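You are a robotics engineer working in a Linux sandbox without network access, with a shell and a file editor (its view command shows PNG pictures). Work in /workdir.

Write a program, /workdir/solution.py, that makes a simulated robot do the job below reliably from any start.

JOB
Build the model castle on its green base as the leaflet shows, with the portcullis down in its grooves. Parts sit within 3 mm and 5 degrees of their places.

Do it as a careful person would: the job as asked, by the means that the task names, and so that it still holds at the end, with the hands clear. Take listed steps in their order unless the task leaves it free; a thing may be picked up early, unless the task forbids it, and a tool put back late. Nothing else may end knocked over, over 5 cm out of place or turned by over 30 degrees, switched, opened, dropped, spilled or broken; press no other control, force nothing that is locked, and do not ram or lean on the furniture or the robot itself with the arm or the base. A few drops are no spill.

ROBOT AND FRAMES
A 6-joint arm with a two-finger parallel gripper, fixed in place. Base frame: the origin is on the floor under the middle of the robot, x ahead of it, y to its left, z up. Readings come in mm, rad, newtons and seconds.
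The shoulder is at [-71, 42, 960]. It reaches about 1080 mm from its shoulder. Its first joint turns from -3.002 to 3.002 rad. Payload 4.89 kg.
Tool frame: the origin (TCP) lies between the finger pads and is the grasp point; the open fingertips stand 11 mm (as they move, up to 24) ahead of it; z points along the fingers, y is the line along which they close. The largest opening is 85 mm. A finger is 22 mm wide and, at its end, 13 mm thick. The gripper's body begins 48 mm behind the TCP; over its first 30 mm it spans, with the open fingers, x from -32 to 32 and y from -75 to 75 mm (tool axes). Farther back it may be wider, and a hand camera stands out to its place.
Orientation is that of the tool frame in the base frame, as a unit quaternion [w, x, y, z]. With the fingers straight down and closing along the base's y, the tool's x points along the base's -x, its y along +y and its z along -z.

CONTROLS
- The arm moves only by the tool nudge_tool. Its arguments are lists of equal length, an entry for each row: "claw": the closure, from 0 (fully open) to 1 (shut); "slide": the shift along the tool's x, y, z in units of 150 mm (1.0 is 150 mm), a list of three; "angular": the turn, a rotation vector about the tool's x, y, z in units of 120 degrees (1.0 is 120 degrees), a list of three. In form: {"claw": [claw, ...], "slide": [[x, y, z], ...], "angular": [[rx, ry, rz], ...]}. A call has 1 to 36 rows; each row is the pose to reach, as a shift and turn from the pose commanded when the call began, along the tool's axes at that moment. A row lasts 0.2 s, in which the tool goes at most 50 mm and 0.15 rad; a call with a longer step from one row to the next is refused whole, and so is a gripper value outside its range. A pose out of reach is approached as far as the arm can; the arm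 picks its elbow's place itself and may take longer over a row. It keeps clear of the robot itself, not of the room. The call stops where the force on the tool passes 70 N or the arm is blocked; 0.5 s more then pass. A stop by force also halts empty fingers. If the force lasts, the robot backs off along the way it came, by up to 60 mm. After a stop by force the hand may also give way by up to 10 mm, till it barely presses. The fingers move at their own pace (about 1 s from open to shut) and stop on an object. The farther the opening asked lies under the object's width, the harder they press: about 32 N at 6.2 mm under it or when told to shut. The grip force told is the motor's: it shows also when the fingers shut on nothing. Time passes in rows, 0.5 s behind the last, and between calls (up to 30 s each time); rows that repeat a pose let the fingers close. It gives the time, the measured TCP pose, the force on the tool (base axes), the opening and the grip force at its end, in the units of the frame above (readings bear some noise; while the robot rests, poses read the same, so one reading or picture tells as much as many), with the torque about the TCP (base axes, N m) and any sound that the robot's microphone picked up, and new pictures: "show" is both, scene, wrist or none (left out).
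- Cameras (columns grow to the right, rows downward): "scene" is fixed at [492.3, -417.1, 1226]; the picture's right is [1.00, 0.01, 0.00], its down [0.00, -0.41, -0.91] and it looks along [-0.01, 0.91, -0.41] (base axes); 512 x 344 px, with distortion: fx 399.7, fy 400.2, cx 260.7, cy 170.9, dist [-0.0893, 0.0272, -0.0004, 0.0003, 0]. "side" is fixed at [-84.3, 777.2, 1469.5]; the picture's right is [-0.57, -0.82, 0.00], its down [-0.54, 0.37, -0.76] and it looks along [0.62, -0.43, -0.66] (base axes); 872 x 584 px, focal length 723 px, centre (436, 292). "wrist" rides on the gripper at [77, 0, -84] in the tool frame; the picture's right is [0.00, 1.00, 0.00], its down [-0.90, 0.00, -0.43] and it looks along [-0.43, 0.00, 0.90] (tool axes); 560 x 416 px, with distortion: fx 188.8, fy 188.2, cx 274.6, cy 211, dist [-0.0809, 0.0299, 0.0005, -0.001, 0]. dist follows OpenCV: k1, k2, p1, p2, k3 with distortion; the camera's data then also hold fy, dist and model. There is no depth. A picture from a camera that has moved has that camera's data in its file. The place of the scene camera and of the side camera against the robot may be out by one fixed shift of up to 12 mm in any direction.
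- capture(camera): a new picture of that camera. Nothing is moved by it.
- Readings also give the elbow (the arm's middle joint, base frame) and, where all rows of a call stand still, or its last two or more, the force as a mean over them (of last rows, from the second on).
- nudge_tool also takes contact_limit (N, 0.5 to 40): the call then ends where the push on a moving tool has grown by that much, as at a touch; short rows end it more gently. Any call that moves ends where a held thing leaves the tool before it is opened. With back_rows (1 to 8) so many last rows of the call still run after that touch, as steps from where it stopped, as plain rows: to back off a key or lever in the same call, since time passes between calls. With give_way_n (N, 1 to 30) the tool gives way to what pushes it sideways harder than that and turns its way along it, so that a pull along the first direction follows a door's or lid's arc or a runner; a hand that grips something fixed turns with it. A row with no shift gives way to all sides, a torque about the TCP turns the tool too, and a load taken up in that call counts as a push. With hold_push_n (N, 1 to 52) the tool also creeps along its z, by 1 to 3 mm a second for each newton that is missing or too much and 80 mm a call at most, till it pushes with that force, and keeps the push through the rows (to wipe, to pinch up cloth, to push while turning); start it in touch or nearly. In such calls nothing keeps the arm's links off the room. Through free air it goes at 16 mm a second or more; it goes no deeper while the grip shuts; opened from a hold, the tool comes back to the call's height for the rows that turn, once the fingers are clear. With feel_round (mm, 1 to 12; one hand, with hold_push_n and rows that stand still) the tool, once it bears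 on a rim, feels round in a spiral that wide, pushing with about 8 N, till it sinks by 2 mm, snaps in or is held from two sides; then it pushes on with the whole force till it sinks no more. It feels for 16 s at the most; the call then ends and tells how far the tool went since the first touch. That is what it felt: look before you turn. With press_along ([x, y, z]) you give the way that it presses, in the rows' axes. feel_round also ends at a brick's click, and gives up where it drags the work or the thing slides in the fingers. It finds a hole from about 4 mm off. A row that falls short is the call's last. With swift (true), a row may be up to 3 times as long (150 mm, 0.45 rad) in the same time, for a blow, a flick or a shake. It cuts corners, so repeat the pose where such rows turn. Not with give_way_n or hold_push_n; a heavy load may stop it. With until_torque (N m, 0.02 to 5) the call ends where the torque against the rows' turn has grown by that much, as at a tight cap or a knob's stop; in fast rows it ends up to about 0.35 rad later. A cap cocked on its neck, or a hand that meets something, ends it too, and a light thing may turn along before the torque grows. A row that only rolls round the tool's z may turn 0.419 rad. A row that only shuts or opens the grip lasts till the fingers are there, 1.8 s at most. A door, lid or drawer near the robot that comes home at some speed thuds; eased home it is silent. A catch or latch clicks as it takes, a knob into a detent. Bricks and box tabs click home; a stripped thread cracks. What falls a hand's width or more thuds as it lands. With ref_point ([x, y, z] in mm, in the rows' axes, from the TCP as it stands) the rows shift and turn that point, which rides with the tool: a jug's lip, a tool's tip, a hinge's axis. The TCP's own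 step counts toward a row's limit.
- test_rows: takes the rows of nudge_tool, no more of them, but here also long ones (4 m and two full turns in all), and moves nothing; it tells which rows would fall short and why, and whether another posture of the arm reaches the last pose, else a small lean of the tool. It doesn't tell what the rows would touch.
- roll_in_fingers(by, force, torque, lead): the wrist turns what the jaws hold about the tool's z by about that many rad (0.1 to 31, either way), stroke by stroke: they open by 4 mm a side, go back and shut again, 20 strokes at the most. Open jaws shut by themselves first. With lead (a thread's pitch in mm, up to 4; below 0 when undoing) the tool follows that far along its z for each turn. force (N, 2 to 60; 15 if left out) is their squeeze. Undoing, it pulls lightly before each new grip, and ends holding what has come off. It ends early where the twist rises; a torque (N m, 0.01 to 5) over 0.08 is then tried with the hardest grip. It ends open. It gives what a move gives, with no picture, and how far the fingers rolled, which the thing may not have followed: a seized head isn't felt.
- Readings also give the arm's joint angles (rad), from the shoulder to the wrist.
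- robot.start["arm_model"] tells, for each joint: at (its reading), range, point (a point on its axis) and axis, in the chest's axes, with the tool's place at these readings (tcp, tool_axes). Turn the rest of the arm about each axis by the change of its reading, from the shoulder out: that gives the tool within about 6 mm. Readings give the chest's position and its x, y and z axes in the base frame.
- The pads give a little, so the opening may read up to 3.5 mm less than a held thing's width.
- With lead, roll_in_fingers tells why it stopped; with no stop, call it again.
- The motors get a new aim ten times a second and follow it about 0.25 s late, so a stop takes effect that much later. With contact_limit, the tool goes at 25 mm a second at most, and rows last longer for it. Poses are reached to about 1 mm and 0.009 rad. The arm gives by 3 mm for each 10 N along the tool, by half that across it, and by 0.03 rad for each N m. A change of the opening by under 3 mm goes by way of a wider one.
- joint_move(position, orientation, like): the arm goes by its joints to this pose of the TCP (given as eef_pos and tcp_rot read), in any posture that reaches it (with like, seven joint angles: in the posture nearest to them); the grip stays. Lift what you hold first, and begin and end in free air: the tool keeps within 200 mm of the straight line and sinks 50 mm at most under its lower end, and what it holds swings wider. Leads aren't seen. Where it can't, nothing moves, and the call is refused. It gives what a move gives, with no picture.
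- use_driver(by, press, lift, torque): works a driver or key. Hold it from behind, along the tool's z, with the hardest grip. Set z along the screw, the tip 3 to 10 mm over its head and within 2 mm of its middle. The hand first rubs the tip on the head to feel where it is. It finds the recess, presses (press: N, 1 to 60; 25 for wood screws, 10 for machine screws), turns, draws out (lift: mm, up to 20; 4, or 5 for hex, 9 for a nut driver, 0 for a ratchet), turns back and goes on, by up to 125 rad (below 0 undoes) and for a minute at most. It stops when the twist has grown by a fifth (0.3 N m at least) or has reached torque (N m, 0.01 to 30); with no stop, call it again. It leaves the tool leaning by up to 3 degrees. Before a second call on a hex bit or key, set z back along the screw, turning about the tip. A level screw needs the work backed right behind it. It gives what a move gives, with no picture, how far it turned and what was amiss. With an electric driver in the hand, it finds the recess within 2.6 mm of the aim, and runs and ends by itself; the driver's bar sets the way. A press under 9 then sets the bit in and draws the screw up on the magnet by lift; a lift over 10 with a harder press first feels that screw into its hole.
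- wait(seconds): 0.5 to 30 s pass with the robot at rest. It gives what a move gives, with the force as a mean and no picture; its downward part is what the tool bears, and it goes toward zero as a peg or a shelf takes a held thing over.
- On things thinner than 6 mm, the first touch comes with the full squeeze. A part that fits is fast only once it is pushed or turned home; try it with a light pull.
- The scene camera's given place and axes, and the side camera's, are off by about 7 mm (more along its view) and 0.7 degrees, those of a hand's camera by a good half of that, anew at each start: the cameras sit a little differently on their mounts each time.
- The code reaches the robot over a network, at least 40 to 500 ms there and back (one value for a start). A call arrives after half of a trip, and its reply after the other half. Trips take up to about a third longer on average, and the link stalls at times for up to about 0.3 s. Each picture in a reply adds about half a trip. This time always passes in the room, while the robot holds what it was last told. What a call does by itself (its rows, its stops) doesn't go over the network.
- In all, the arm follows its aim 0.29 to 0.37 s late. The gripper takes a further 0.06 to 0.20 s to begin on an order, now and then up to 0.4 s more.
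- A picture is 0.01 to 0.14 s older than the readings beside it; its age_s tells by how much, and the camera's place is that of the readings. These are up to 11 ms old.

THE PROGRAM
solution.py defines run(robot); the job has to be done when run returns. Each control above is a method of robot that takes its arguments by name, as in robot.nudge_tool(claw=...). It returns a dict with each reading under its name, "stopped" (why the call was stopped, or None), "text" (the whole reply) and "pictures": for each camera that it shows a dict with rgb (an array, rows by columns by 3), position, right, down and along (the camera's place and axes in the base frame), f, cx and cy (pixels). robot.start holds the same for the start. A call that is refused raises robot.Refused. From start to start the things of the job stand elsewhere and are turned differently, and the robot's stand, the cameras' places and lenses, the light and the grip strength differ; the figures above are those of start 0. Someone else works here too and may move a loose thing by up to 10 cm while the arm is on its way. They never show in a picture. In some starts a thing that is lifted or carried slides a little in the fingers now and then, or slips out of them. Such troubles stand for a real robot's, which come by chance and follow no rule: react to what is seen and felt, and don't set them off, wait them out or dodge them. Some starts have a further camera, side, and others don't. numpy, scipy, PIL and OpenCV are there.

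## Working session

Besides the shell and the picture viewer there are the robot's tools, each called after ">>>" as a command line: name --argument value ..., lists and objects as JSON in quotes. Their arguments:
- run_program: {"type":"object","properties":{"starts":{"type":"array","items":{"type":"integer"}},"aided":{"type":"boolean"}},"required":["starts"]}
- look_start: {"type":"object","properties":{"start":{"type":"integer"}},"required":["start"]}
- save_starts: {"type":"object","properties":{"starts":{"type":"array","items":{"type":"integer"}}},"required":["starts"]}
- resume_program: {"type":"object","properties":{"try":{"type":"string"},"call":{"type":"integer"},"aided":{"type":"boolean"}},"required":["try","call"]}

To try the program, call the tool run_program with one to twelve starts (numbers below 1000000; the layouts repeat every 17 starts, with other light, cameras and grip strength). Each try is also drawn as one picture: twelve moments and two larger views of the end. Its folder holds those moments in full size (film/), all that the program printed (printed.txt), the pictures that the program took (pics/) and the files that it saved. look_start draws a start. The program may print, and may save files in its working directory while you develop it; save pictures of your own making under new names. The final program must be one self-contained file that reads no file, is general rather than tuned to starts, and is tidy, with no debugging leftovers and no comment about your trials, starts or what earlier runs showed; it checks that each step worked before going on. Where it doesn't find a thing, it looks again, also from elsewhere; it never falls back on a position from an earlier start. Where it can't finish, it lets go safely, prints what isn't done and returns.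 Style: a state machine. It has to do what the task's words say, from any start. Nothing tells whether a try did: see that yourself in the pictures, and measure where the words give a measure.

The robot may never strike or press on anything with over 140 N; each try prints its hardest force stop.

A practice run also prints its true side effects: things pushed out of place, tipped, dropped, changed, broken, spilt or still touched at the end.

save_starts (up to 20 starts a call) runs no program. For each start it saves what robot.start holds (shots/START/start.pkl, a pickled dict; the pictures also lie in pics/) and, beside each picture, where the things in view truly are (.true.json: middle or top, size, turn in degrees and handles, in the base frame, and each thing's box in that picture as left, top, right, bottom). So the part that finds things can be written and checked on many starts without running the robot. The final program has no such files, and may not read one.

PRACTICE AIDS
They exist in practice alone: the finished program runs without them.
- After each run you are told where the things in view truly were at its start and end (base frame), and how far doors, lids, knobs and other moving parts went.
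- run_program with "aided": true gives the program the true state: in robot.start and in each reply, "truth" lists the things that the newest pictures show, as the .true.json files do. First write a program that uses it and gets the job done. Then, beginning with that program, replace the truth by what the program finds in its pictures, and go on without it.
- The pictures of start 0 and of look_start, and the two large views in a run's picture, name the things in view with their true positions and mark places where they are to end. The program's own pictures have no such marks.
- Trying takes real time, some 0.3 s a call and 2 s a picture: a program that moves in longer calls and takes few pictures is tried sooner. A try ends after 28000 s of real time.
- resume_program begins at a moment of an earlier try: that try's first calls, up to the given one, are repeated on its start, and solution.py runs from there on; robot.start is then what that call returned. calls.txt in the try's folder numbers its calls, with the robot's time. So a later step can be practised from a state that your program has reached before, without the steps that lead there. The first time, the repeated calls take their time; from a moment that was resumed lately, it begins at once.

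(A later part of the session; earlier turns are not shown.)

```bash
cd /workdir/dev; python3 build.py final; cat src/00_head.py src/10_shapes.py src/20_kit.py
```

```text
"""Builds the model castle on its green base, step by step as the leaflet shows.

The hand camera is calibrated on the base, every part is found by fitting its 3D model to the
edges in several pictures, and a state machine then fetches, seats and checks the parts in turn.
Lengths are in mm, angles in rad, forces in N; poses are 4 x 4 matrices in the robot's base frame.
"""
import math
from collections import Counter
from dataclasses import dataclass, field, replace
from enum import Enum
from functools import cached_property, lru_cache
from itertools import product
from operator import attrgetter

import cv2
import numpy as np
from scipy.fft import fft2, ifft2, next_fast_len
from scipy.spatial.transform import Rotation

UP, LEVEL = np.array([0.0, 0.0, 1.0]), np.array([1.0, 1.0, 0.0])
DEG = math.pi / 180


# ---------------------------------------------------------------- geometry

def unit(v):
    return v / np.maximum(np.linalg.norm(v, axis=-1, keepdims=True), 1e-9)


def bearing(angle):
    return np.array([math.cos(angle), math.sin(angle), 0.0])


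def wrap(angle, period=2 * math.pi):
    return (angle + period / 2) % period - period / 2


def rotation(vector):
    return Rotation.from_rotvec(vector).as_matrix()


def rotation_vector(matrix):
    return Rotation.from_matrix(matrix).as_rotvec()


def turn_onto(a, b):
    """The smallest rotation vector that turns the direction a onto b."""
    axis = np.cross(a, b)
    return unit(axis) * math.atan2(np.linalg.norm(axis), a @ b)


def pose(position=(0, 0, 0), axes=np.eye(3)):
    result = np.eye(4)
    result[:3, :3], result[:3, 3] = axes, position
    return result


def upright(x, y, z, yaw=0.0):
    return pose((x, y, z), rotation(UP * yaw))


def inverse(p):
    return pose(-p[:3, :3].T @ p[:3, 3], p[:3, :3].T)


def apply(p, points):
    return np.asarray(points, float) @ p[:3, :3].T + p[:3, 3]


def shifted(p, shift):
    return pose(p[:3, 3] + shift, p[:3, :3])


def turned(p, vector, about):
    """The pose p after a turn by a rotation vector about a point."""
    turn = rotation(vector)
    return pose(turn @ (p[:3, 3] - about) + about, turn @ p[:3, :3])


def heading(p):
    return math.atan2(p[1, 0], p[0, 0])


def tilt(p):
    """The angle between the z axis of p and the upward vertical."""
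    return math.acos(np.clip(p[2, 2], -1, 1))


def gap(p, q):
    """The level distance between two poses."""
    return float(np.linalg.norm(p[:2, 3] - q[:2, 3]))


# ---------------------------------------------------------------- solid models

class Solid:
    """A convex prism or frustum, given by its lower and upper outline (counter-clockwise)."""

    def __init__(self, lower, upper, side, cap, is_round=False):
        self.lower, self.upper, self.side, self.cap, self.is_round = lower, upper, side, cap, is_round
        normals = unit(np.cross(np.roll(lower, -1, 0) - lower, upper - lower))
        offsets = np.r_[(normals * lower).sum(1), upper[0, 2], -lower[0, 2]]
        self.planes = np.c_[np.vstack([normals, UP, -UP]), -offsets]
        self.corners = np.vstack([lower, upper])
        self.is_detail = np.ptp(self.corners, axis=0).max() < 18


def box(length, width, z0, z1, x=0.0, y=0.0, yaw=0.0, taper=0.0, side="stone", cap="pale"):
    def outline(z, inset):
        signs = np.array([[-1, -1, 0], [1, -1, 0], [1, 1, 0], [-1, 1, 0]])
        return apply(upright(x, y, z, yaw), signs * [length / 2 - inset, width / 2 - inset, 0])
    return Solid(outline(z0, 0), outline(z1, taper), side, cap)


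def drum(r0, r1, z0, z1, x=0.0, y=0.0, side="stone", cap="pale"):
    count = 24 if r0 > 9 else 12
    angles = np.arange(count) * 2 * math.pi / count
    ring = np.c_[np.cos(angles), np.sin(angles), np.zeros(count)] * (1 + 3.3 / count ** 2)
    return Solid(ring * r0 + [x, y, z0], ring * r1 + [x, y, z1], side, cap, is_round=True)


def plane_table(solids):
    """The solids' planes, grouped into arrays (solids, planes, 4) by their number."""
    counts = sorted({len(s.planes) for s in solids})
    return [np.array([s.planes for s in solids if len(s.planes) == n], np.float32) for n in counts]


def clearance(table, points):
    """How far each point lies outside the solids (negative inside; a lower bound near corners)."""
    points = np.c_[points, np.ones(len(points))].astype(np.float32).T
    return np.min([(group @ points).max(1).min(0) for group in table], axis=0)


def hidden(table, points, eye):
    """Whether the solids block the line of sight from each point to the eye."""
    start = np.c_[points, np.ones(len(points))].astype(np.float32).T
    blocked = np.zeros(len(points), bool)
    for group in table:
        near = group @ start + 0.12
        far = (group @ np.r_[eye, 1].astype(np.float32))[..., None] + 0.12
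        cut = near / np.where(np.abs(near - far) < 1e-6, 1e-6, near - far)
        enter = np.where(near > 0, np.where(far > 0, 2, cut), 0).max(1)
        leave = np.where(far > 0, cut, 1).min(1)
        blocked |= (enter < leave).any(0)
    return blocked


def along_line(a, b, spacing):
    """Evenly spaced points between a and b, their direction, and the length each stands for."""
    length = np.linalg.norm(b - a)
    count = max(1, round(length / spacing))
    points = a + np.outer((np.arange(count) + 0.5) / count, b - a)
    return points, np.tile(unit(b - a), (count, 1)), np.full(count, length / count)


class Shape:
    """A rigid thing made of solids; its origin is the middle of its foot.

    turn is the smallest turn about z that leaves it as it was (0 for a round thing), and lines
    are painted edges or the rims of holes. Its hull and core leave out details such as pegs.
    """

    def __init__(self, name, solids, turn=math.pi, lines=(), spacing=2.0):
        self.name, self.solids, self.turn, self.spacing = name, solids, turn, spacing
        self.table = plane_table(solids)
        self.hull = plane_table([s for s in solids if not s.is_detail] or solids)
        self.corners = np.vstack([s.corners for s in solids])
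        self.height = self.corners[:, 2].max()
        self.radius = np.linalg.norm(self.corners[:, :2], axis=1).max()
        self.middle = UP * self.height / 2
        self.reach = np.linalg.norm(self.corners - self.middle, axis=1).max()
        self.creases = self._creases(lines)
        self.skin, self.skin_normal, self.skin_material = self._skin()
        under_skin = self.skin - 1.5 * self.skin_normal
        self.core = under_skin[clearance(self.hull, under_skin) < 0]

    def _creases(self, lines):
        """Points, directions and weights along the edges where the surface really bends."""
        pieces = []
        for s in self.solids:
            ends = [(ring[i - 1], ring[i]) for ring in (s.lower, s.upper) for i in range(len(ring))]
            ends += [] if s.is_round else list(zip(s.lower, s.upper))
            for a, b in ends:
                points, ways, lengths = along_line(a, b, self.spacing)
                pieces.append((points, ways, lengths * (0.5 if s.is_detail else 1.0)))
        points, ways, weights = map(np.concatenate, zip(*pieces))
        first = unit(np.cross(ways, [0.31, 0.57, 0.76]))
        second = np.cross(ways, first)
        inside = np.mean([clearance(self.table, points + 0.35 * (first * math.cos(a) + second * math.sin(a))) < 0
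                          for a in np.arange(16) * math.pi / 8], axis=0)
        bends = (np.abs(inside - 0.5) > 0.1) & (inside < 0.9)
        pieces = [(points[bends], ways[bends], weights[bends])]
        pieces += [along_line(np.array(a, float), np.array(b, float), self.spacing) for a, b in lines]
        return tuple(map(np.concatenate, zip(*pieces)))

    def _skin(self):
        """Points spread over the outer surface, with their normals and materials."""
        pieces, step = [], 2 * self.spacing
        for s in self.solids:
            for i in range(len(s.lower)):
                count = max(1, round(np.linalg.norm(s.lower[i] - s.lower[i - 1]) / step))
                normal = s.planes[(i - 1) % len(s.lower), :3]
                for share in (np.arange(count) + 0.5) / count:
                    low, high = (ring[i - 1] + share * (ring[i] - ring[i - 1]) for ring in (s.lower, s.upper))
                    pieces.append((along_line(low, high, step)[0], normal, s.side))
            for ring, normal, material in ((s.upper, UP, s.cap), (s.lower, -UP, s.side)):
                low, size = ring.min(0), np.ptp(ring, axis=0)
                xs, ys = (along_line(low, low + size * np.eye(3)[axis], step)[0][:, axis] for axis in (0, 1))
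                grid = np.array(list(product(xs, ys, [low[2]])))
                pieces.append((grid[clearance([s.planes[None]], grid) < 0.01], normal, material))
        points = np.vstack([p for p, _, _ in pieces])
        normals = np.vstack([np.tile(n, (len(p), 1)) for p, n, _ in pieces])
        materials = np.concatenate([np.full(len(p), m, "U8") for p, _, m in pieces])
        outer = clearance(self.table, points + 0.2 * normals) > 0
        return points[outer], normals[outer], materials[outer]

    def edges(self, eye):
        """The edges seen from an eye (in the shape's frame), with the outlines of round solids."""
        pieces = [self.creases]
        for s in self.solids:
            if not s.is_round or s.is_detail:
                continue
            low, high = s.lower.mean(0), s.upper.mean(0)
            r0, r1 = (np.linalg.norm(ring[0] - ring.mean(0)) * 0.9943 for ring in (s.lower, s.upper))
            off = eye - low
            cosine = (r0 + (r1 - r0) * off[2] / (high - low)[2]) / max(np.linalg.norm(off[:2]), 1e-6)
            if abs(cosine) < 1:
                for sign in (-1, 1):
                    out = bearing(math.atan2(off[1], off[0]) + sign * math.acos(cosine))
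                    pieces.append(along_line(low + r0 * out, high + r1 * out, self.spacing))
        points, ways, weights = map(np.concatenate, zip(*pieces))
        seen = ~hidden(self.table, points + 0.3 * unit(eye - points), eye)
        return points[seen], ways[seen], weights[seen]


# ---------------------------------------------------------------- the kit

def merlons(xs, ys, z, yaw=0.0):
    return [box(7, 3, z, z + 6, x, y, yaw) for x in xs for y in ys]


def round_peg(z, x=0.0, y=0.0):
    return drum(7, 6, z, z + 7, x, y, side="pale")


def flat_peg(length, width, z, x=0.0, y=0.0, yaw=0.0):
    return box(length, width, z, z + 7, x, y, yaw, taper=0.8, side="pale")


def rim(*holes):
    """The lines round the mouths of holes in a part's foot."""
    return [line for hole in holes for line in zip(hole.lower, np.roll(hole.lower, 1, 0))]


def wall(name, length, count):
    xs = np.linspace(-1, 1, count) * (length / 2 - 4)
    return Shape(name, [box(length, 14, 0, 36)] + merlons(xs, (-5.5, 5.5), 36), lines=rim(box(19, 9, 0, 7)))


def leaning_board(width, depth, height):
    """A sheet that leans back on its stand; the origin is the right end of its foot."""
    foot = np.array([(-width, 0, 0), (0, 0, 0), (0, depth, 0), (-width, depth, 0)], float)
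    top = foot + [(0, depth - 5, height), (0, depth - 5, height), (0, 0, height), (0, 0, height)]
    return Solid(foot, top, "pale", "pale")


PLATE = 18.0  # height of the base's plate
YARD = [(-16, -88), (-16, -59.5), (-85, -59.5), (-85, 59.5), (85, 59.5), (85, -59.5), (16, -59.5), (16, -88)]
BASE = Shape("base", [box(230, 180, 0, PLATE, taper=0.85, side="dark", cap="lawn"), flat_peg(12, 12, PLATE, 0, 4),
                      flat_peg(17, 7, PLATE, 0, 60)]
             + [round_peg(PLATE, x, y) for x in (-85, 85) for y in (-60, 60)]
             + [flat_peg(17, 7, PLATE, x, -60) for x in (-42, 42)]
             + [flat_peg(7, 17, PLATE, x, 0) for x in (-85, 85)],
             turn=2 * math.pi, spacing=2.5,
             lines=[((*a, PLATE), (*b, PLATE)) for a, b in zip(YARD, YARD[1:])])
KEEP = Shape("keep", [box(42, 42, 0, 70, cap="slate"), flat_peg(12, 12, 70)],
             turn=math.pi / 2, lines=rim(box(14, 14, 0, 7)))
TALL_DRUM = Shape("tall drum", [drum(20, 20, 0, 50), round_peg(50)], turn=0, lines=rim(drum(8, 8, 0, 7)))
SHORT_DRUM = Shape("short drum", [drum(20, 20, 0, 22), drum(20.6, 20.6, 22, 26.5, side="red", cap="red"),
                                  drum(19.6, 19.6, 26.5, 28, side="pale"), round_peg(28)], turn=0)
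LONG_WALL = wall("long wall", 128, 11)
SHORT_WALL = wall("short wall", 78, 6)
PIER = Shape("gate pier", [box(44, 18, 0, 48, 2, cap="slate"), flat_peg(8, 8, 48, -10)]
             + [box(4, 6, 0, 48, -22, y, side="pale") for y in (-6, 6)] + merlons((8.5, 20.5), (-7.5, 7.5), 48),
             turn=2 * math.pi, lines=rim(box(19, 9, 0, 7, 2)))
PORTCULLIS = Shape("portcullis", [box(38, 4, 0, 47, side="dark", cap="dark")])
HOLDER_FLOOR = 3.0
HOLDER = Shape("portcullis holder", [box(50, 13, 0, 13, 0, y, side="wood", cap="wood") for y in (-9.5, 9.5)])
PORTCULLIS_IN_HOLDER = Shape("portcullis in its holder",
                             [box(38, 4, HOLDER_FLOOR, HOLDER_FLOOR + 47, side="dark", cap="dark")] + HOLDER.solids)
LINTEL = Shape("lintel", [box(80, 24, 0, 20)] + merlons(np.linspace(-36, 36, 7), (-10.5, 10.5), 20),
               lines=rim(box(10, 10, 0, 7, -30), box(10, 10, 0, 7, 30)))
BATTLEMENT = Shape("battlement",
                   [drum(22, 22.5, 0, 11, cap="stone"), drum(19.5, 19.5, 11, 11.5, side="brown", cap="brown")]
                   + [box(3, 8.5, 11, 19, 20.3 * math.cos(a), 20.3 * math.sin(a), a)
                      for a in np.arange(8) * math.pi / 4],
                   turn=math.pi / 4)
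CONE = Shape("cone roof", [drum(19.5, 21, 0, 9, side="dark", cap="red"), drum(22, 0.5, 9, 43, side="red", cap="red")],
             turn=0)
ROOF = Shape("keep roof", [box(48, 48, 0, 13), drum(4, 3, 13, 20, side="pale")]
             + merlons((-20.5, -6.8, 6.8, 20.5), (-22.5, 22.5), 13)
             + merlons((-22.5, 22.5), (-7, 7), 13, math.pi / 2),
             turn=math.pi / 2)
TURRET = Shape("turret", [drum(10.8, 10.8, 0, 24.5), drum(11.2, 0.5, 24.5, 43, side="blue", cap="blue"),
                          drum(1.2, 1.5, 43, 49, side="gold", cap="gold")], turn=0)
LEAFLET = Shape("leaflet", [leaning_board(422, 145, 263)], spacing=10)

# The turns (rotation vectors, in degrees) by which each part may lie fallen.
SIDE, END, HEAD = (90, 0, 0), (0, 90, 0), (180, 0, 0)
FALLS = {KEEP: [SIDE, HEAD], TALL_DRUM: [SIDE, HEAD], SHORT_DRUM: [SIDE, HEAD], LONG_WALL: [SIDE, END, HEAD],
         SHORT_WALL: [SIDE, END, HEAD], PIER: [SIDE, (-90, 0, 0), END, (0, -90, 0), HEAD], PORTCULLIS: [SIDE, END],
         LINTEL: [SIDE, END, HEAD], BATTLEMENT: [SIDE, HEAD], CONE: [(122.3, 0, 0)], ROOF: [SIDE, END, HEAD],
         TURRET: [SIDE]}


def resting(shape, axes):
    """The pose at which the shape, with these axes, touches the table and has its middle over the origin."""
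    return pose(-(axes @ shape.middle) * LEVEL - UP * (shape.corners @ axes[2]).min(), axes)


@dataclass(eq=False)
class Slot:
    """A part's place on the base, or on the parts of other slots.

    The part sinks in by depth, and is kept aside from its neighbours by via till it is that low.
    It may be let go once it is no more than slack over its seat.
    """
    shape: Shape
    seat: np.ndarray
    on: tuple = ()
    via: tuple = (0, 0, 0)
    depth: float = 7.0
    slack: float = 2.4
    part: "Thing" = None


def castle_plan():
    """The places of all parts, in the leaflet's order; the gate faces the base's -y."""
    def at(x, y, z, yaw=0):
        return upright(x, y, PLATE + z, yaw * DEG)

    def atop(shape, slot, height):
        return Slot(shape, shifted(slot.seat, UP * height), on=(slot,))
    sides = (-1, 1)
    keep = Slot(KEEP, at(0, 4, 0))
    rear, front = ([Slot(TALL_DRUM, at(85 * side, y, 0)) for side in sides] for y in (60, -60))
    walls = [Slot(LONG_WALL, at(0, 60, 0), via=(0, 19, 0))]
    walls += [Slot(SHORT_WALL, at(85 * side, 0, 0, 90), via=(19 * side, 0, 0)) for side in sides]
    piers = tuple(Slot(PIER, at(40 * side, -60, 0, 90 - 90 * side), via=(-4 * side, 0, 0)) for side in sides)
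    gate = [Slot(PORTCULLIS, at(0, -60, 0), on=piers, depth=48, slack=12), Slot(LINTEL, at(0, -60, 48), on=piers)]
    battlements = [atop(BATTLEMENT, tower, 50) for tower in front]
    short_drums = [atop(SHORT_DRUM, tower, 50) for tower in rear]
    cones = [atop(CONE, short, 28) for short in short_drums]
    roof = atop(ROOF, keep, 70)
    turret = atop(TURRET, roof, 13)
    return [keep, *rear, *front, *walls, *piers, *gate, *battlements, *short_drums, *cones, roof, turret]
```

```bash
cd /workdir/dev; cat src/30_view.py src/35_chart.py src/40_arm.py
```

```text
# ---------------------------------------------------------------- pictures

def sample(image, pixels):
    """The image's values at pixels of any array shape (..., 2)."""
    flat = np.asarray(pixels, np.float32).reshape(-1, 2)
    rows = np.vstack([flat, np.zeros((-len(flat) % 256 or 256, 2), np.float32)]).reshape(-1, 256, 2)
    values = cv2.remap(image, rows, None, cv2.INTER_LINEAR, borderMode=cv2.BORDER_REPLICATE)
    return values.reshape(-1, *image.shape[2:])[:len(flat)].reshape(pixels.shape[:-1] + image.shape[2:])


def blur(image, sigma):
    return cv2.GaussianBlur(image, (0, 0), sigma)


def fill_hull(image, pixels, value):
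    cv2.fillConvexPoly(image, cv2.convexHull(pixels.astype(np.int32)), value)


class View:
    """A picture with its camera. Its tones are log brightness, red over green, and green over blue."""

    def __init__(self, picture):
        axes = Rotation.from_matrix(np.array([picture[k] for k in ("right", "down", "along")], float).T).as_matrix()
        self.pose, self.tool = pose(picture["position"], axes), None
        self.focal = np.array([picture["f"], picture.get("fy", picture["f"])])
        self.centre = np.array([picture["cx"], picture["cy"]])
        self.matrix = np.array([[self.focal[0], 0, self.centre[0]], [0, self.focal[1], self.centre[1]], [0, 0, 1]])
        self.distortion = np.array(picture.get("dist", np.zeros(5)), float)
        red, green, blue = np.log(np.asarray(picture["rgb"], np.float32) + 12).transpose(2, 0, 1)
        self.tones = np.dstack([(red + green + blue) / 3, 2.5 * (red - green), 2 * (green - blue)])
        self.size = np.array(red.shape[::-1])
        self.clear = np.ones(red.shape, np.float32)  # 0 where the hand is in the way

    @property
    def eye(self):
        return self.pose[:3, 3]

    def project(self, points):
        local = (points - self.eye) @ self.pose[:3, :3]
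        depth = np.maximum(local[..., 2], 1e-3)
        x, y = np.clip(local[..., 0] / depth, -4, 4), np.clip(local[..., 1] / depth, -4, 4)
        k1, k2, p1, p2, _ = self.distortion
        r2 = x * x + y * y
        scale = 1 + r2 * (k1 + k2 * r2)
        return np.stack([x * scale + 2 * p1 * x * y + p2 * (r2 + 2 * x * x),
                         y * scale + 2 * p2 * x * y + p1 * (r2 + 2 * y * y)], -1) * self.focal + self.centre

    def shows(self, pixels):
        """Whether the pixels are inside the picture and not behind the hand."""
        inside = ((pixels > 3) & (pixels < self.size - 4)).all(-1)
        return inside & (sample(self.clear, pixels) > 0.99)

    def slopes(self, points):
        """The pixels of the points, and how they move for each mm along x, y and z: (n, 2), (n, 2, 3)."""
        pixels = self.project(points)
        return pixels, np.stack([self.project(points + 0.1 * axis) - pixels for axis in np.eye(3)], -1) * 10


def grain(view):
    """The picture's fine pattern, freed of light and shade."""
    fine = blur(view.tones[..., 0], 0.7) - blur(view.tones[..., 0], 2.0)
    return fine / np.sqrt(blur(fine ** 2, 4) + 1e-4)


# ---------------------------------------------------------------- fitting models to pictures

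@dataclass(eq=False)
class Thing:
    """A shape at a pose."""
    shape: Shape
    pose: np.ndarray

    @property
    def middle(self):
        return apply(self.pose, self.shape.middle)

    @property
    def corners(self):
        return apply(self.pose, self.shape.corners)

    @property
    def bottom(self):
        return self.corners[:, 2].min()

    @property
    def top(self):
        return self.corners[:, 2].max()

    @property
    def skin(self):
        return apply(self.pose, self.shape.skin)


def in_sight(view, points, others):
    """Whether the view shows each point, past the hand and the other things."""
    seen = view.shows(view.project(points))
    if not seen.any():
        return seen
    middle = points[seen].mean(0)
    spread, way = np.linalg.norm(points[seen] - middle, axis=1).max(), unit(view.eye - middle)
    for other in others:
        off = other.middle - middle
        if np.linalg.norm(off - way * max(off @ way, 0)) < spread + other.shape.reach and seen.any():
            back = inverse(other.pose)
            seen[seen] = ~hidden(other.shape.table, apply(back, points[seen]), apply(back, view.eye))
    return seen


OFFSETS = np.arange(-6, 6.01, 0.5)  # pixels across an edge at which its strength is taken


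def edge_profiles(thing, view, others):
    """For each visible edge point: its place, its pixel's motion across the edge, its weight and profile."""
    points, ways, weights = thing.shape.edges(apply(inverse(thing.pose), view.eye))
    points, ways = apply(thing.pose, points), ways @ thing.pose[:3, :3].T
    seen = in_sight(view, points, others)
    points, ways, weights = points[seen], ways[seen], weights[seen]
    pixels, slopes = view.slopes(points)
    tangents = np.einsum("nij,nj->ni", slopes, ways)
    weights = weights * np.linalg.norm(tangents, axis=1)
    tangents = unit(tangents)
    normals = tangents[:, ::-1] * [1, -1]
    steps = np.arange(OFFSETS[0] - 1.5, OFFSETS[-1] + 1.51, 0.5)
    line = pixels[:, None] + normals[:, None] * steps[:, None]
    tones = sum(sample(view.tones, line + tangents[:, None] * k) for k in (-1.5, 0, 1.5)) / 3
    far, mid, near = tones[:, 6:] - tones[:, :-6], tones[:, 5:-1] - tones[:, 1:-5], tones[:, 4:-2] - tones[:, 2:-4]
    rise = (far + 2 * mid + 2 * near) / 5
    return points, np.einsum("ni,nij->nj", normals, slopes), weights, (rise ** 2).sum(-1)


NARROW = (1.1, 0.9)  # widths (pixels) within which a fit from a well-known pose looks for edges
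ON_TABLE = np.array([20, 20, 0, 0, 0, 0.3])  # freedom (mm, rad) along and about x, y, z of a standing thing
PROPPED = np.array([10, 10, 5, 0.15, 0.15, 0.3])  # and of one that has fallen on others


def fit(thing, views, others=(), freedom=ON_TABLE, frame=np.eye(3), widths=(2.5, 1.5, 0.9), riders=()):
    """Moves the thing till its edges lie on those in the views; returns how well they then agree (0 to 1).

    freedom gives the expected size of the shift along, and the turn about, the axes of frame.
    riders are things that move with it.
    """
    total, agreement, group = np.zeros(6), 0.0, [thing, *riders]
    for width in widths:
        parts = [edge_profiles(one, view, [other for other in [*group, *others] if other is not one])
                 for view in views for one in group]
        if sum(part[2].sum() for part in parts) < 25:
            return 0.0
        points, slopes, weights, strength = map(np.concatenate, zip(*parts))
        middle = thing.middle
        jacobian = np.c_[slopes @ frame, np.cross(points - middle, slopes) @ frame] * freedom
        evidence = (strength / (strength.mean(1, keepdims=True) + 0.04 ** 2)) ** 1.5
        step = np.zeros(6)
        for _ in range(14):
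            miss = OFFSETS - (jacobian @ step)[:, None]
            share = evidence * np.exp(-0.5 * (miss / width) ** 2)
            share /= share.sum(1, keepdims=True) + 2.5 * width
            trust = share.sum(1) * weights / 4
            pull = (share * miss).sum(1) * weights / 4
            step += 1.6 * np.linalg.solve((jacobian.T * trust) @ jacobian + np.eye(6), jacobian.T @ pull - total - step)
        total += step
        for one in group:
            one.pose = shifted(turned(one.pose, frame @ (step * freedom)[3:], middle), frame @ (step * freedom)[:3])
        agreement = float(trust.sum() * 4 / weights.sum())
    return agreement


def best_fit(thing, starts, views, others=(), **options):
    """Fits the thing from each starting pose and keeps the best; a narrow fit from the first wins a near tie."""
    trials = [Thing(thing.shape, start) for start in [starts[0], *starts]]
    others = [o for o in others if o is not thing]
    scores = [fit(trials[0], views, others, **{**options, "widths": NARROW})]
    scores += [fit(trial, views, others, **options) for trial in trials[1:]]
    best = int(np.argmax(scores)) if max(scores) > scores[0] + 0.015 else 0
    thing.pose = trials[best].pose
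    return scores[best]


# ---------------------------------------------------------------- charts of the table

class Chart:
    """A level grid over the table, laid out along the axes of a frame; pictures are mapped onto it."""

    def __init__(self, frame, low, high, step):
        self.step = step
        self.origin = frame @ upright(*low, 0)
        self.size = tuple(int((b - a) / step) + 1 for a, b in zip(low, high))

    def places(self, cells, height=0.0):
        cells = np.asarray(cells, float)
        heights = np.zeros_like(cells[..., :1]) + np.expand_dims(height, -1)
        return apply(self.origin, np.concatenate([cells * self.step, heights], -1))

    def cells(self, points):
        return apply(inverse(self.origin), points)[..., :2] / self.step

    def all_cells(self):
        return np.dstack(np.meshgrid(np.arange(self.size[0]), np.arange(self.size[1])))

    def flatten(self, view, image, height):
        """An image of the view mapped onto the level at this height, and where the view shows that level."""
        plane = inverse(view.pose) @ self.origin @ upright(0, 0, height)
        homography = plane[:3, [0, 1, 3]] * [self.step, self.step, 1]
        pixels = cv2.initUndistortRectifyMap(view.matrix, view.distortion, np.linalg.inv(homography), np.eye(3),
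                                             self.size, cv2.CV_32FC2)[0]
        shown = cv2.remap(view.clear, pixels, None, cv2.INTER_NEAREST)
        depth = np.add.outer(np.arange(self.size[1]) * homography[2, 1], np.arange(self.size[0]) * homography[2, 0])
        shown *= depth + homography[2, 2] > 20
        return cv2.remap(image, pixels, None, cv2.INTER_LINEAR, borderMode=cv2.BORDER_REPLICATE), shown


def relief(chart, things):
    """The height of the things over each cell of the chart."""
    heights = np.zeros(chart.size[::-1], np.float32)
    for thing in things:
        cells = chart.cells(thing.corners)
        (left, top), (right, bottom) = np.clip([cells.min(0), cells.max(0) + 2], 0, chart.size).astype(int)
        crop = heights[top:bottom, left:right]
        x, y = np.meshgrid(np.arange(left, right) * chart.step, np.arange(top, bottom) * chart.step)
        for solid in thing.shape.solids if x.size else ():
            a, b, c, d = (solid.planes @ inverse(thing.pose) @ chart.origin).T[..., None, None]
            c = np.where(np.abs(c) < 1e-4, 1e-4, c)
            z = -(a * x + b * y + d) / c
            upper, lower = np.where(c > 0, z, 1e6).min(0), np.where(c < 0, z, -1e6).max(0)
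            crop[:] = np.maximum(crop, np.where(upper >= lower, upper, 0))
    return heights


def distance_to(mask, chart):
    """How far each cell of the chart is from the mask."""
    return np.minimum(cv2.distanceTransform(np.uint8(~mask), cv2.DIST_L2, 5), 500) * chart.step


def edge_plane(chart, views, height):
    """The edges on which the views agree at one height: a vector at twice the angle of each edge's normal."""
    total = np.zeros((*chart.size[::-1], 3), np.float32)
    for view in views:
        tones, shown = chart.flatten(view, view.tones, height)
        left, top, width, depth = cv2.boundingRect(shown.astype(np.uint8))
        if min(width, depth) < 8:
            continue
        crop = np.s_[top:top + depth, left:left + width]
        dx, dy = (cv2.Sobel(tones[crop], -1, *order, scale=1 / 8) for order in ((1, 0), (0, 1)))
        xx, yy, xy = (cv2.transform(a * b, np.ones((1, 3))) for a, b in ((dx, dx), (dy, dy), (dx, dy)))
        energy = xx + yy
        column, row = chart.cells(view.eye)
        aside = np.add.outer((np.arange(top, top + depth, dtype=np.float32) - np.float32(row)) ** 2,
                             (np.arange(left, left + width, dtype=np.float32) - np.float32(column)) ** 2)
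        above = float(max(view.eye[2] - chart.origin[2, 3] - height, 30) / chart.step)
        weight = shown[crop] / (1 + (aside / above ** 2) ** 2)
        scale = weight / (0.6 * energy + 0.6 * cv2.blur(energy, (7, 7)) + 0.022 ** 2)
        total[crop] += cv2.merge([(xx - yy) * scale, 2 * xy * scale, weight])
    return total[..., :2] / (total[..., 2:] + 0.5)


def filled_plane(chart, views, height):
    """How surely the level at this height is taken up: few of the views see bare table through it."""
    maps = [chart.flatten(view, view.free, height) for view in views]
    bare = sum(free * shown for free, shown in maps) / (sum(shown for _, shown in maps) + 0.5)
    return np.clip(1.25 - 2.5 * bare, 0, 1)


def paper_plane(chart, views, height):
    """How many of the views see something colourless, such as paper, through the level at this height."""
    tints = [blur(view.tones[..., 1:], 1.0) - np.float32([0.02, 0.05]) for view in views]
    maps = [chart.flatten(view, np.clip(2.5 - 12.5 * np.hypot(tint[..., 0], 0.7 * tint[..., 1]), 0, 1), height)
            for view, tint in zip(views, tints)]
    return sum(white * shown for white, shown in maps) / (sum(shown for _, shown in maps) + 0.5)


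def carved_plane(chart, views, height):
    """Where the level at this height may be taken up: hardly any view sees bare table through it."""
    return sum(np.multiply(*chart.flatten(view, view.free, height)) for view in views) < 1.3


def surface(chart, views):
    """For each cell, the height at which the views' grain agrees best, and how well it does."""
    heights, grains, agreements = np.arange(0, 100, 2, np.float32), [grain(view) for view in views], []
    for height in heights:
        maps = [chart.flatten(view, image, height) for view, image in zip(views, grains)]
        count, total, power = (sum(image ** k * shown for image, shown in maps) for k in range(3))
        agreements.append(blur(total ** 2 - power, 2.2) / blur(np.maximum(count - 1, 1) * power + 1, 2.2))
    return cv2.medianBlur(heights[np.argmax(agreements, 0)], 5), np.max(agreements, 0)


def facet(points, weights):
    """The frame, with z upward, of the flat patch that most of the points lie on."""
    trust = weights
    for _ in range(10):
        middle, normal = np.average(points, 0, trust), np.linalg.eigh(np.cov(points.T, aweights=trust))[1][:, 0]
        off = (points - middle) @ normal
        trust = weights / (1 + (off / 2) ** 2)
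    frame = pose(middle, rotation(turn_onto(UP, normal * math.copysign(1, normal[2]))))
    (x, y), _, angle = cv2.minAreaRect(np.float32(apply(inverse(frame), points[abs(off) < 3 + abs(off).min()])[:, :2]))
    return frame @ upright(x, y, 0, angle * DEG)


# ---------------------------------------------------------------- the arm

FIRST_AXIS = np.array([60.0, 0.0, 960.0])  # where the arm's first two axes meet
UPPER_ARM, FOREARM, WRIST_ASIDE, WRIST_LINK, WRIST_TO_TCP = 425.0, 392.0, 133.3, 100.0, 242.0
MAX_STRETCH, MAX_ROLL, MAX_LEAN = 807.0, 2.92, 56 * DEG
LINK_SKIN = 56 * np.array([(r * math.cos(a), r * math.sin(a), -math.sqrt(1 - r * r))
                           for r, count in ((0, 1), (0.7, 8), (1, 12)) for a in np.arange(count) * 2 * math.pi / count])
FULL_OPENING = 85.0


def downward(position, yaw, lean=(0, 0, 0)):
    """The tool's pose with its fingers down and its x axis along yaw, leaned by a rotation vector."""
    c, s = math.cos(yaw), math.sin(yaw)
    return pose(position, rotation(lean) @ np.array([[c, s, 0], [s, -c, 0], [0, 0, -1]]))


def yaw_and_lean(tool):
    lean = turn_onto(-UP, tool[:3, 2])
    ahead = rotation(-lean) @ tool[:3, 0]
    return math.atan2(ahead[1], ahead[0]), lean


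class Posture:
    """How the arm stands for a pose of the tool: its stretch, and the angles of its first and last joints."""

    def __init__(self, tool):
        self.wrist = tool[:3, 3] - WRIST_TO_TCP * tool[:3, 2] - FIRST_AXIS
        x, y, _ = self.wrist
        self.swing = math.atan2(y, x) - math.asin(min(1.0, WRIST_ASIDE / math.hypot(x, y)))
        self.aside = np.array([-math.sin(self.swing), math.cos(self.swing), 0])
        link = unit(np.cross(tool[:3, 2], self.aside))
        self.bend = self.wrist - WRIST_LINK * link
        self.stretch = float(np.linalg.norm(self.bend - WRIST_ASIDE * self.aside))
        self.roll = math.atan2(link @ tool[:3, 1], -link @ tool[:3, 0])
        self.is_possible = 250 < self.stretch < MAX_STRETCH and abs(self.roll) < MAX_ROLL

    def underside(self):
        """Points over the lower half of the wrist and the forearm."""
        end = self.bend - WRIST_ASIDE * self.aside
        along = min(UPPER_ARM, (UPPER_ARM ** 2 - FOREARM ** 2 + self.stretch ** 2) / (2 * self.stretch))
        elbow = unit(end) * along + np.cross(unit(end), self.aside) * math.sqrt(UPPER_ARM ** 2 - along ** 2)
        middles = [np.linspace(a, b, count, endpoint=False)
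                   for a, b, count in ((self.wrist, self.bend, 2), (self.bend, end, 3), (end, elbow, 7))]
        return (FIRST_AXIS + np.vstack(middles)[:, None] + LINK_SKIN).reshape(-1, 3)


def reachable(tool):
    return Posture(tool).is_possible


def within_reach(tool):
    """The pose, drawn in toward the robot till the arm reaches it."""
    while Posture(tool).stretch > MAX_STRETCH - 7 and gap(tool, pose(FIRST_AXIS)) > 400:
        tool = shifted(tool, -4 * unit((tool[:3, 3] - FIRST_AXIS) * LEVEL))
    return tool


def between(start, end, stride=45.0):
    """Poses from start to end, a row apart; the hand turns the way that its last joint allows."""
    (yaw, lean), (end_yaw, end_lean) = yaw_and_lean(start), yaw_and_lean(end)
    first, last = Posture(start), Posture(end)
    turn = (last.swing - last.roll) - (first.swing - first.roll)
    turn += wrap(end_yaw - yaw - turn)
    shift = end[:3, 3] - start[:3, 3]
    count = max(1, math.ceil(np.linalg.norm(shift) / stride), math.ceil(math.hypot(turn, *(end_lean - lean)) / 0.135))
    return [downward(start[:3, 3] + shift * t, yaw + turn * t, lean + (end_lean - lean) * t)
            for t in np.arange(1, count + 1) / count]


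def angle_between(p, q):
    return float(np.linalg.norm(rotation_vector(p[:3, :3].T @ q[:3, :3])))


def corner(before, here, after):
    """How far a pose lies off the line between its neighbours."""
    return float(np.linalg.norm(np.cross(here[:3, 3] - before[:3, 3], unit(after[:3, 3] - before[:3, 3]))))


def claw_for(opening):
    return float(np.clip(1 - opening / FULL_OPENING, 0, 1))


class Arm:
    """The arm and its gripper. Moves are reckoned from the measured pose, so errors don't add up."""

    def __init__(self, robot):
        self.robot, self.claw = robot, 0.0
        self.note(robot.start)

    def note(self, reply):
        w, x, y, z = reply["tcp_rot"]
        self.pose = pose(reply["eef_pos"], Rotation.from_quat([x, y, z, w]).as_matrix())
        self.force, self.opening, self.squeeze = np.array(reply["ft_force"]), reply["grip_width"], reply["grasp_force"]
        self.stopped, self.reply = reply["stopped"], reply

    def send(self, poses, **options):
        """One call that takes the tool through these poses; turns finer than the readings are left out."""
        steps = [inverse(self.pose) @ p for p in poses]
        turns = np.array([rotation_vector(step[:3, :3]) for step in steps])
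        turns *= np.abs(turns).max() > 0.22 * DEG
        self.note(self.robot.nudge_tool(claw=[self.claw] * len(steps), slide=[(s[:3, 3] / 150).tolist() for s in steps],
                                        angular=(turns / (120 * DEG)).tolist(), **{"show": "none", **options}))

    def move(self, *goals, stride=45.0, rest=0, **options):
        """Goes through the goals in straight lines, and returns whether nothing stopped it."""
        fine, poses = [self.pose], [self.pose]
        for goal in goals:
            fine += between(fine[-1], goal, stride)
        for here, ahead in zip(fine[1:], fine[2:] + [None]):
            if ahead is None or len(between(poses[-1], ahead, stride)) > 1 or corner(poses[-1], here, ahead) > 2:
                poses.append(here)
        poses = poses[1:] + poses[-1:] * rest
        while poses:
            count = next((i for i, p in enumerate(poses) if i == 34 or angle_between(self.pose, p) > 2.8), len(poses))
            if count < len(poses) and len(poses) - count <= rest:
                count -= 2
            self.send(poses[:count], **{**options, **({"show": "none"} if count < len(poses) else {})})
            poses = poses[count:]
            if self.stopped:
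                return False
        return True

    def miss(self, goal, point=(0, 0, 0)):
        """How far a point that rides with the tool still has to go."""
        return apply(goal, point) - apply(self.pose, point)

    def settle(self, goal, within=0.6, point=(0, 0, 0), tries=6, **options):
        """Creeps up on the goal, and returns whether nothing stopped it."""
        for _ in range(tries):
            miss, askew = self.miss(goal, point), angle_between(goal, self.pose) > 0.5 * DEG
            if np.linalg.norm(miss * [1, 1, 0.5]) < within and not askew:
                break
            if not self.move(shifted(goal, -0.1 * miss) if askew else shifted(self.pose, 0.9 * miss), **options):
                return False
        return True

    def set_opening(self, width):
        self.claw = claw_for(width)
        self.send([self.pose] * 2)
```

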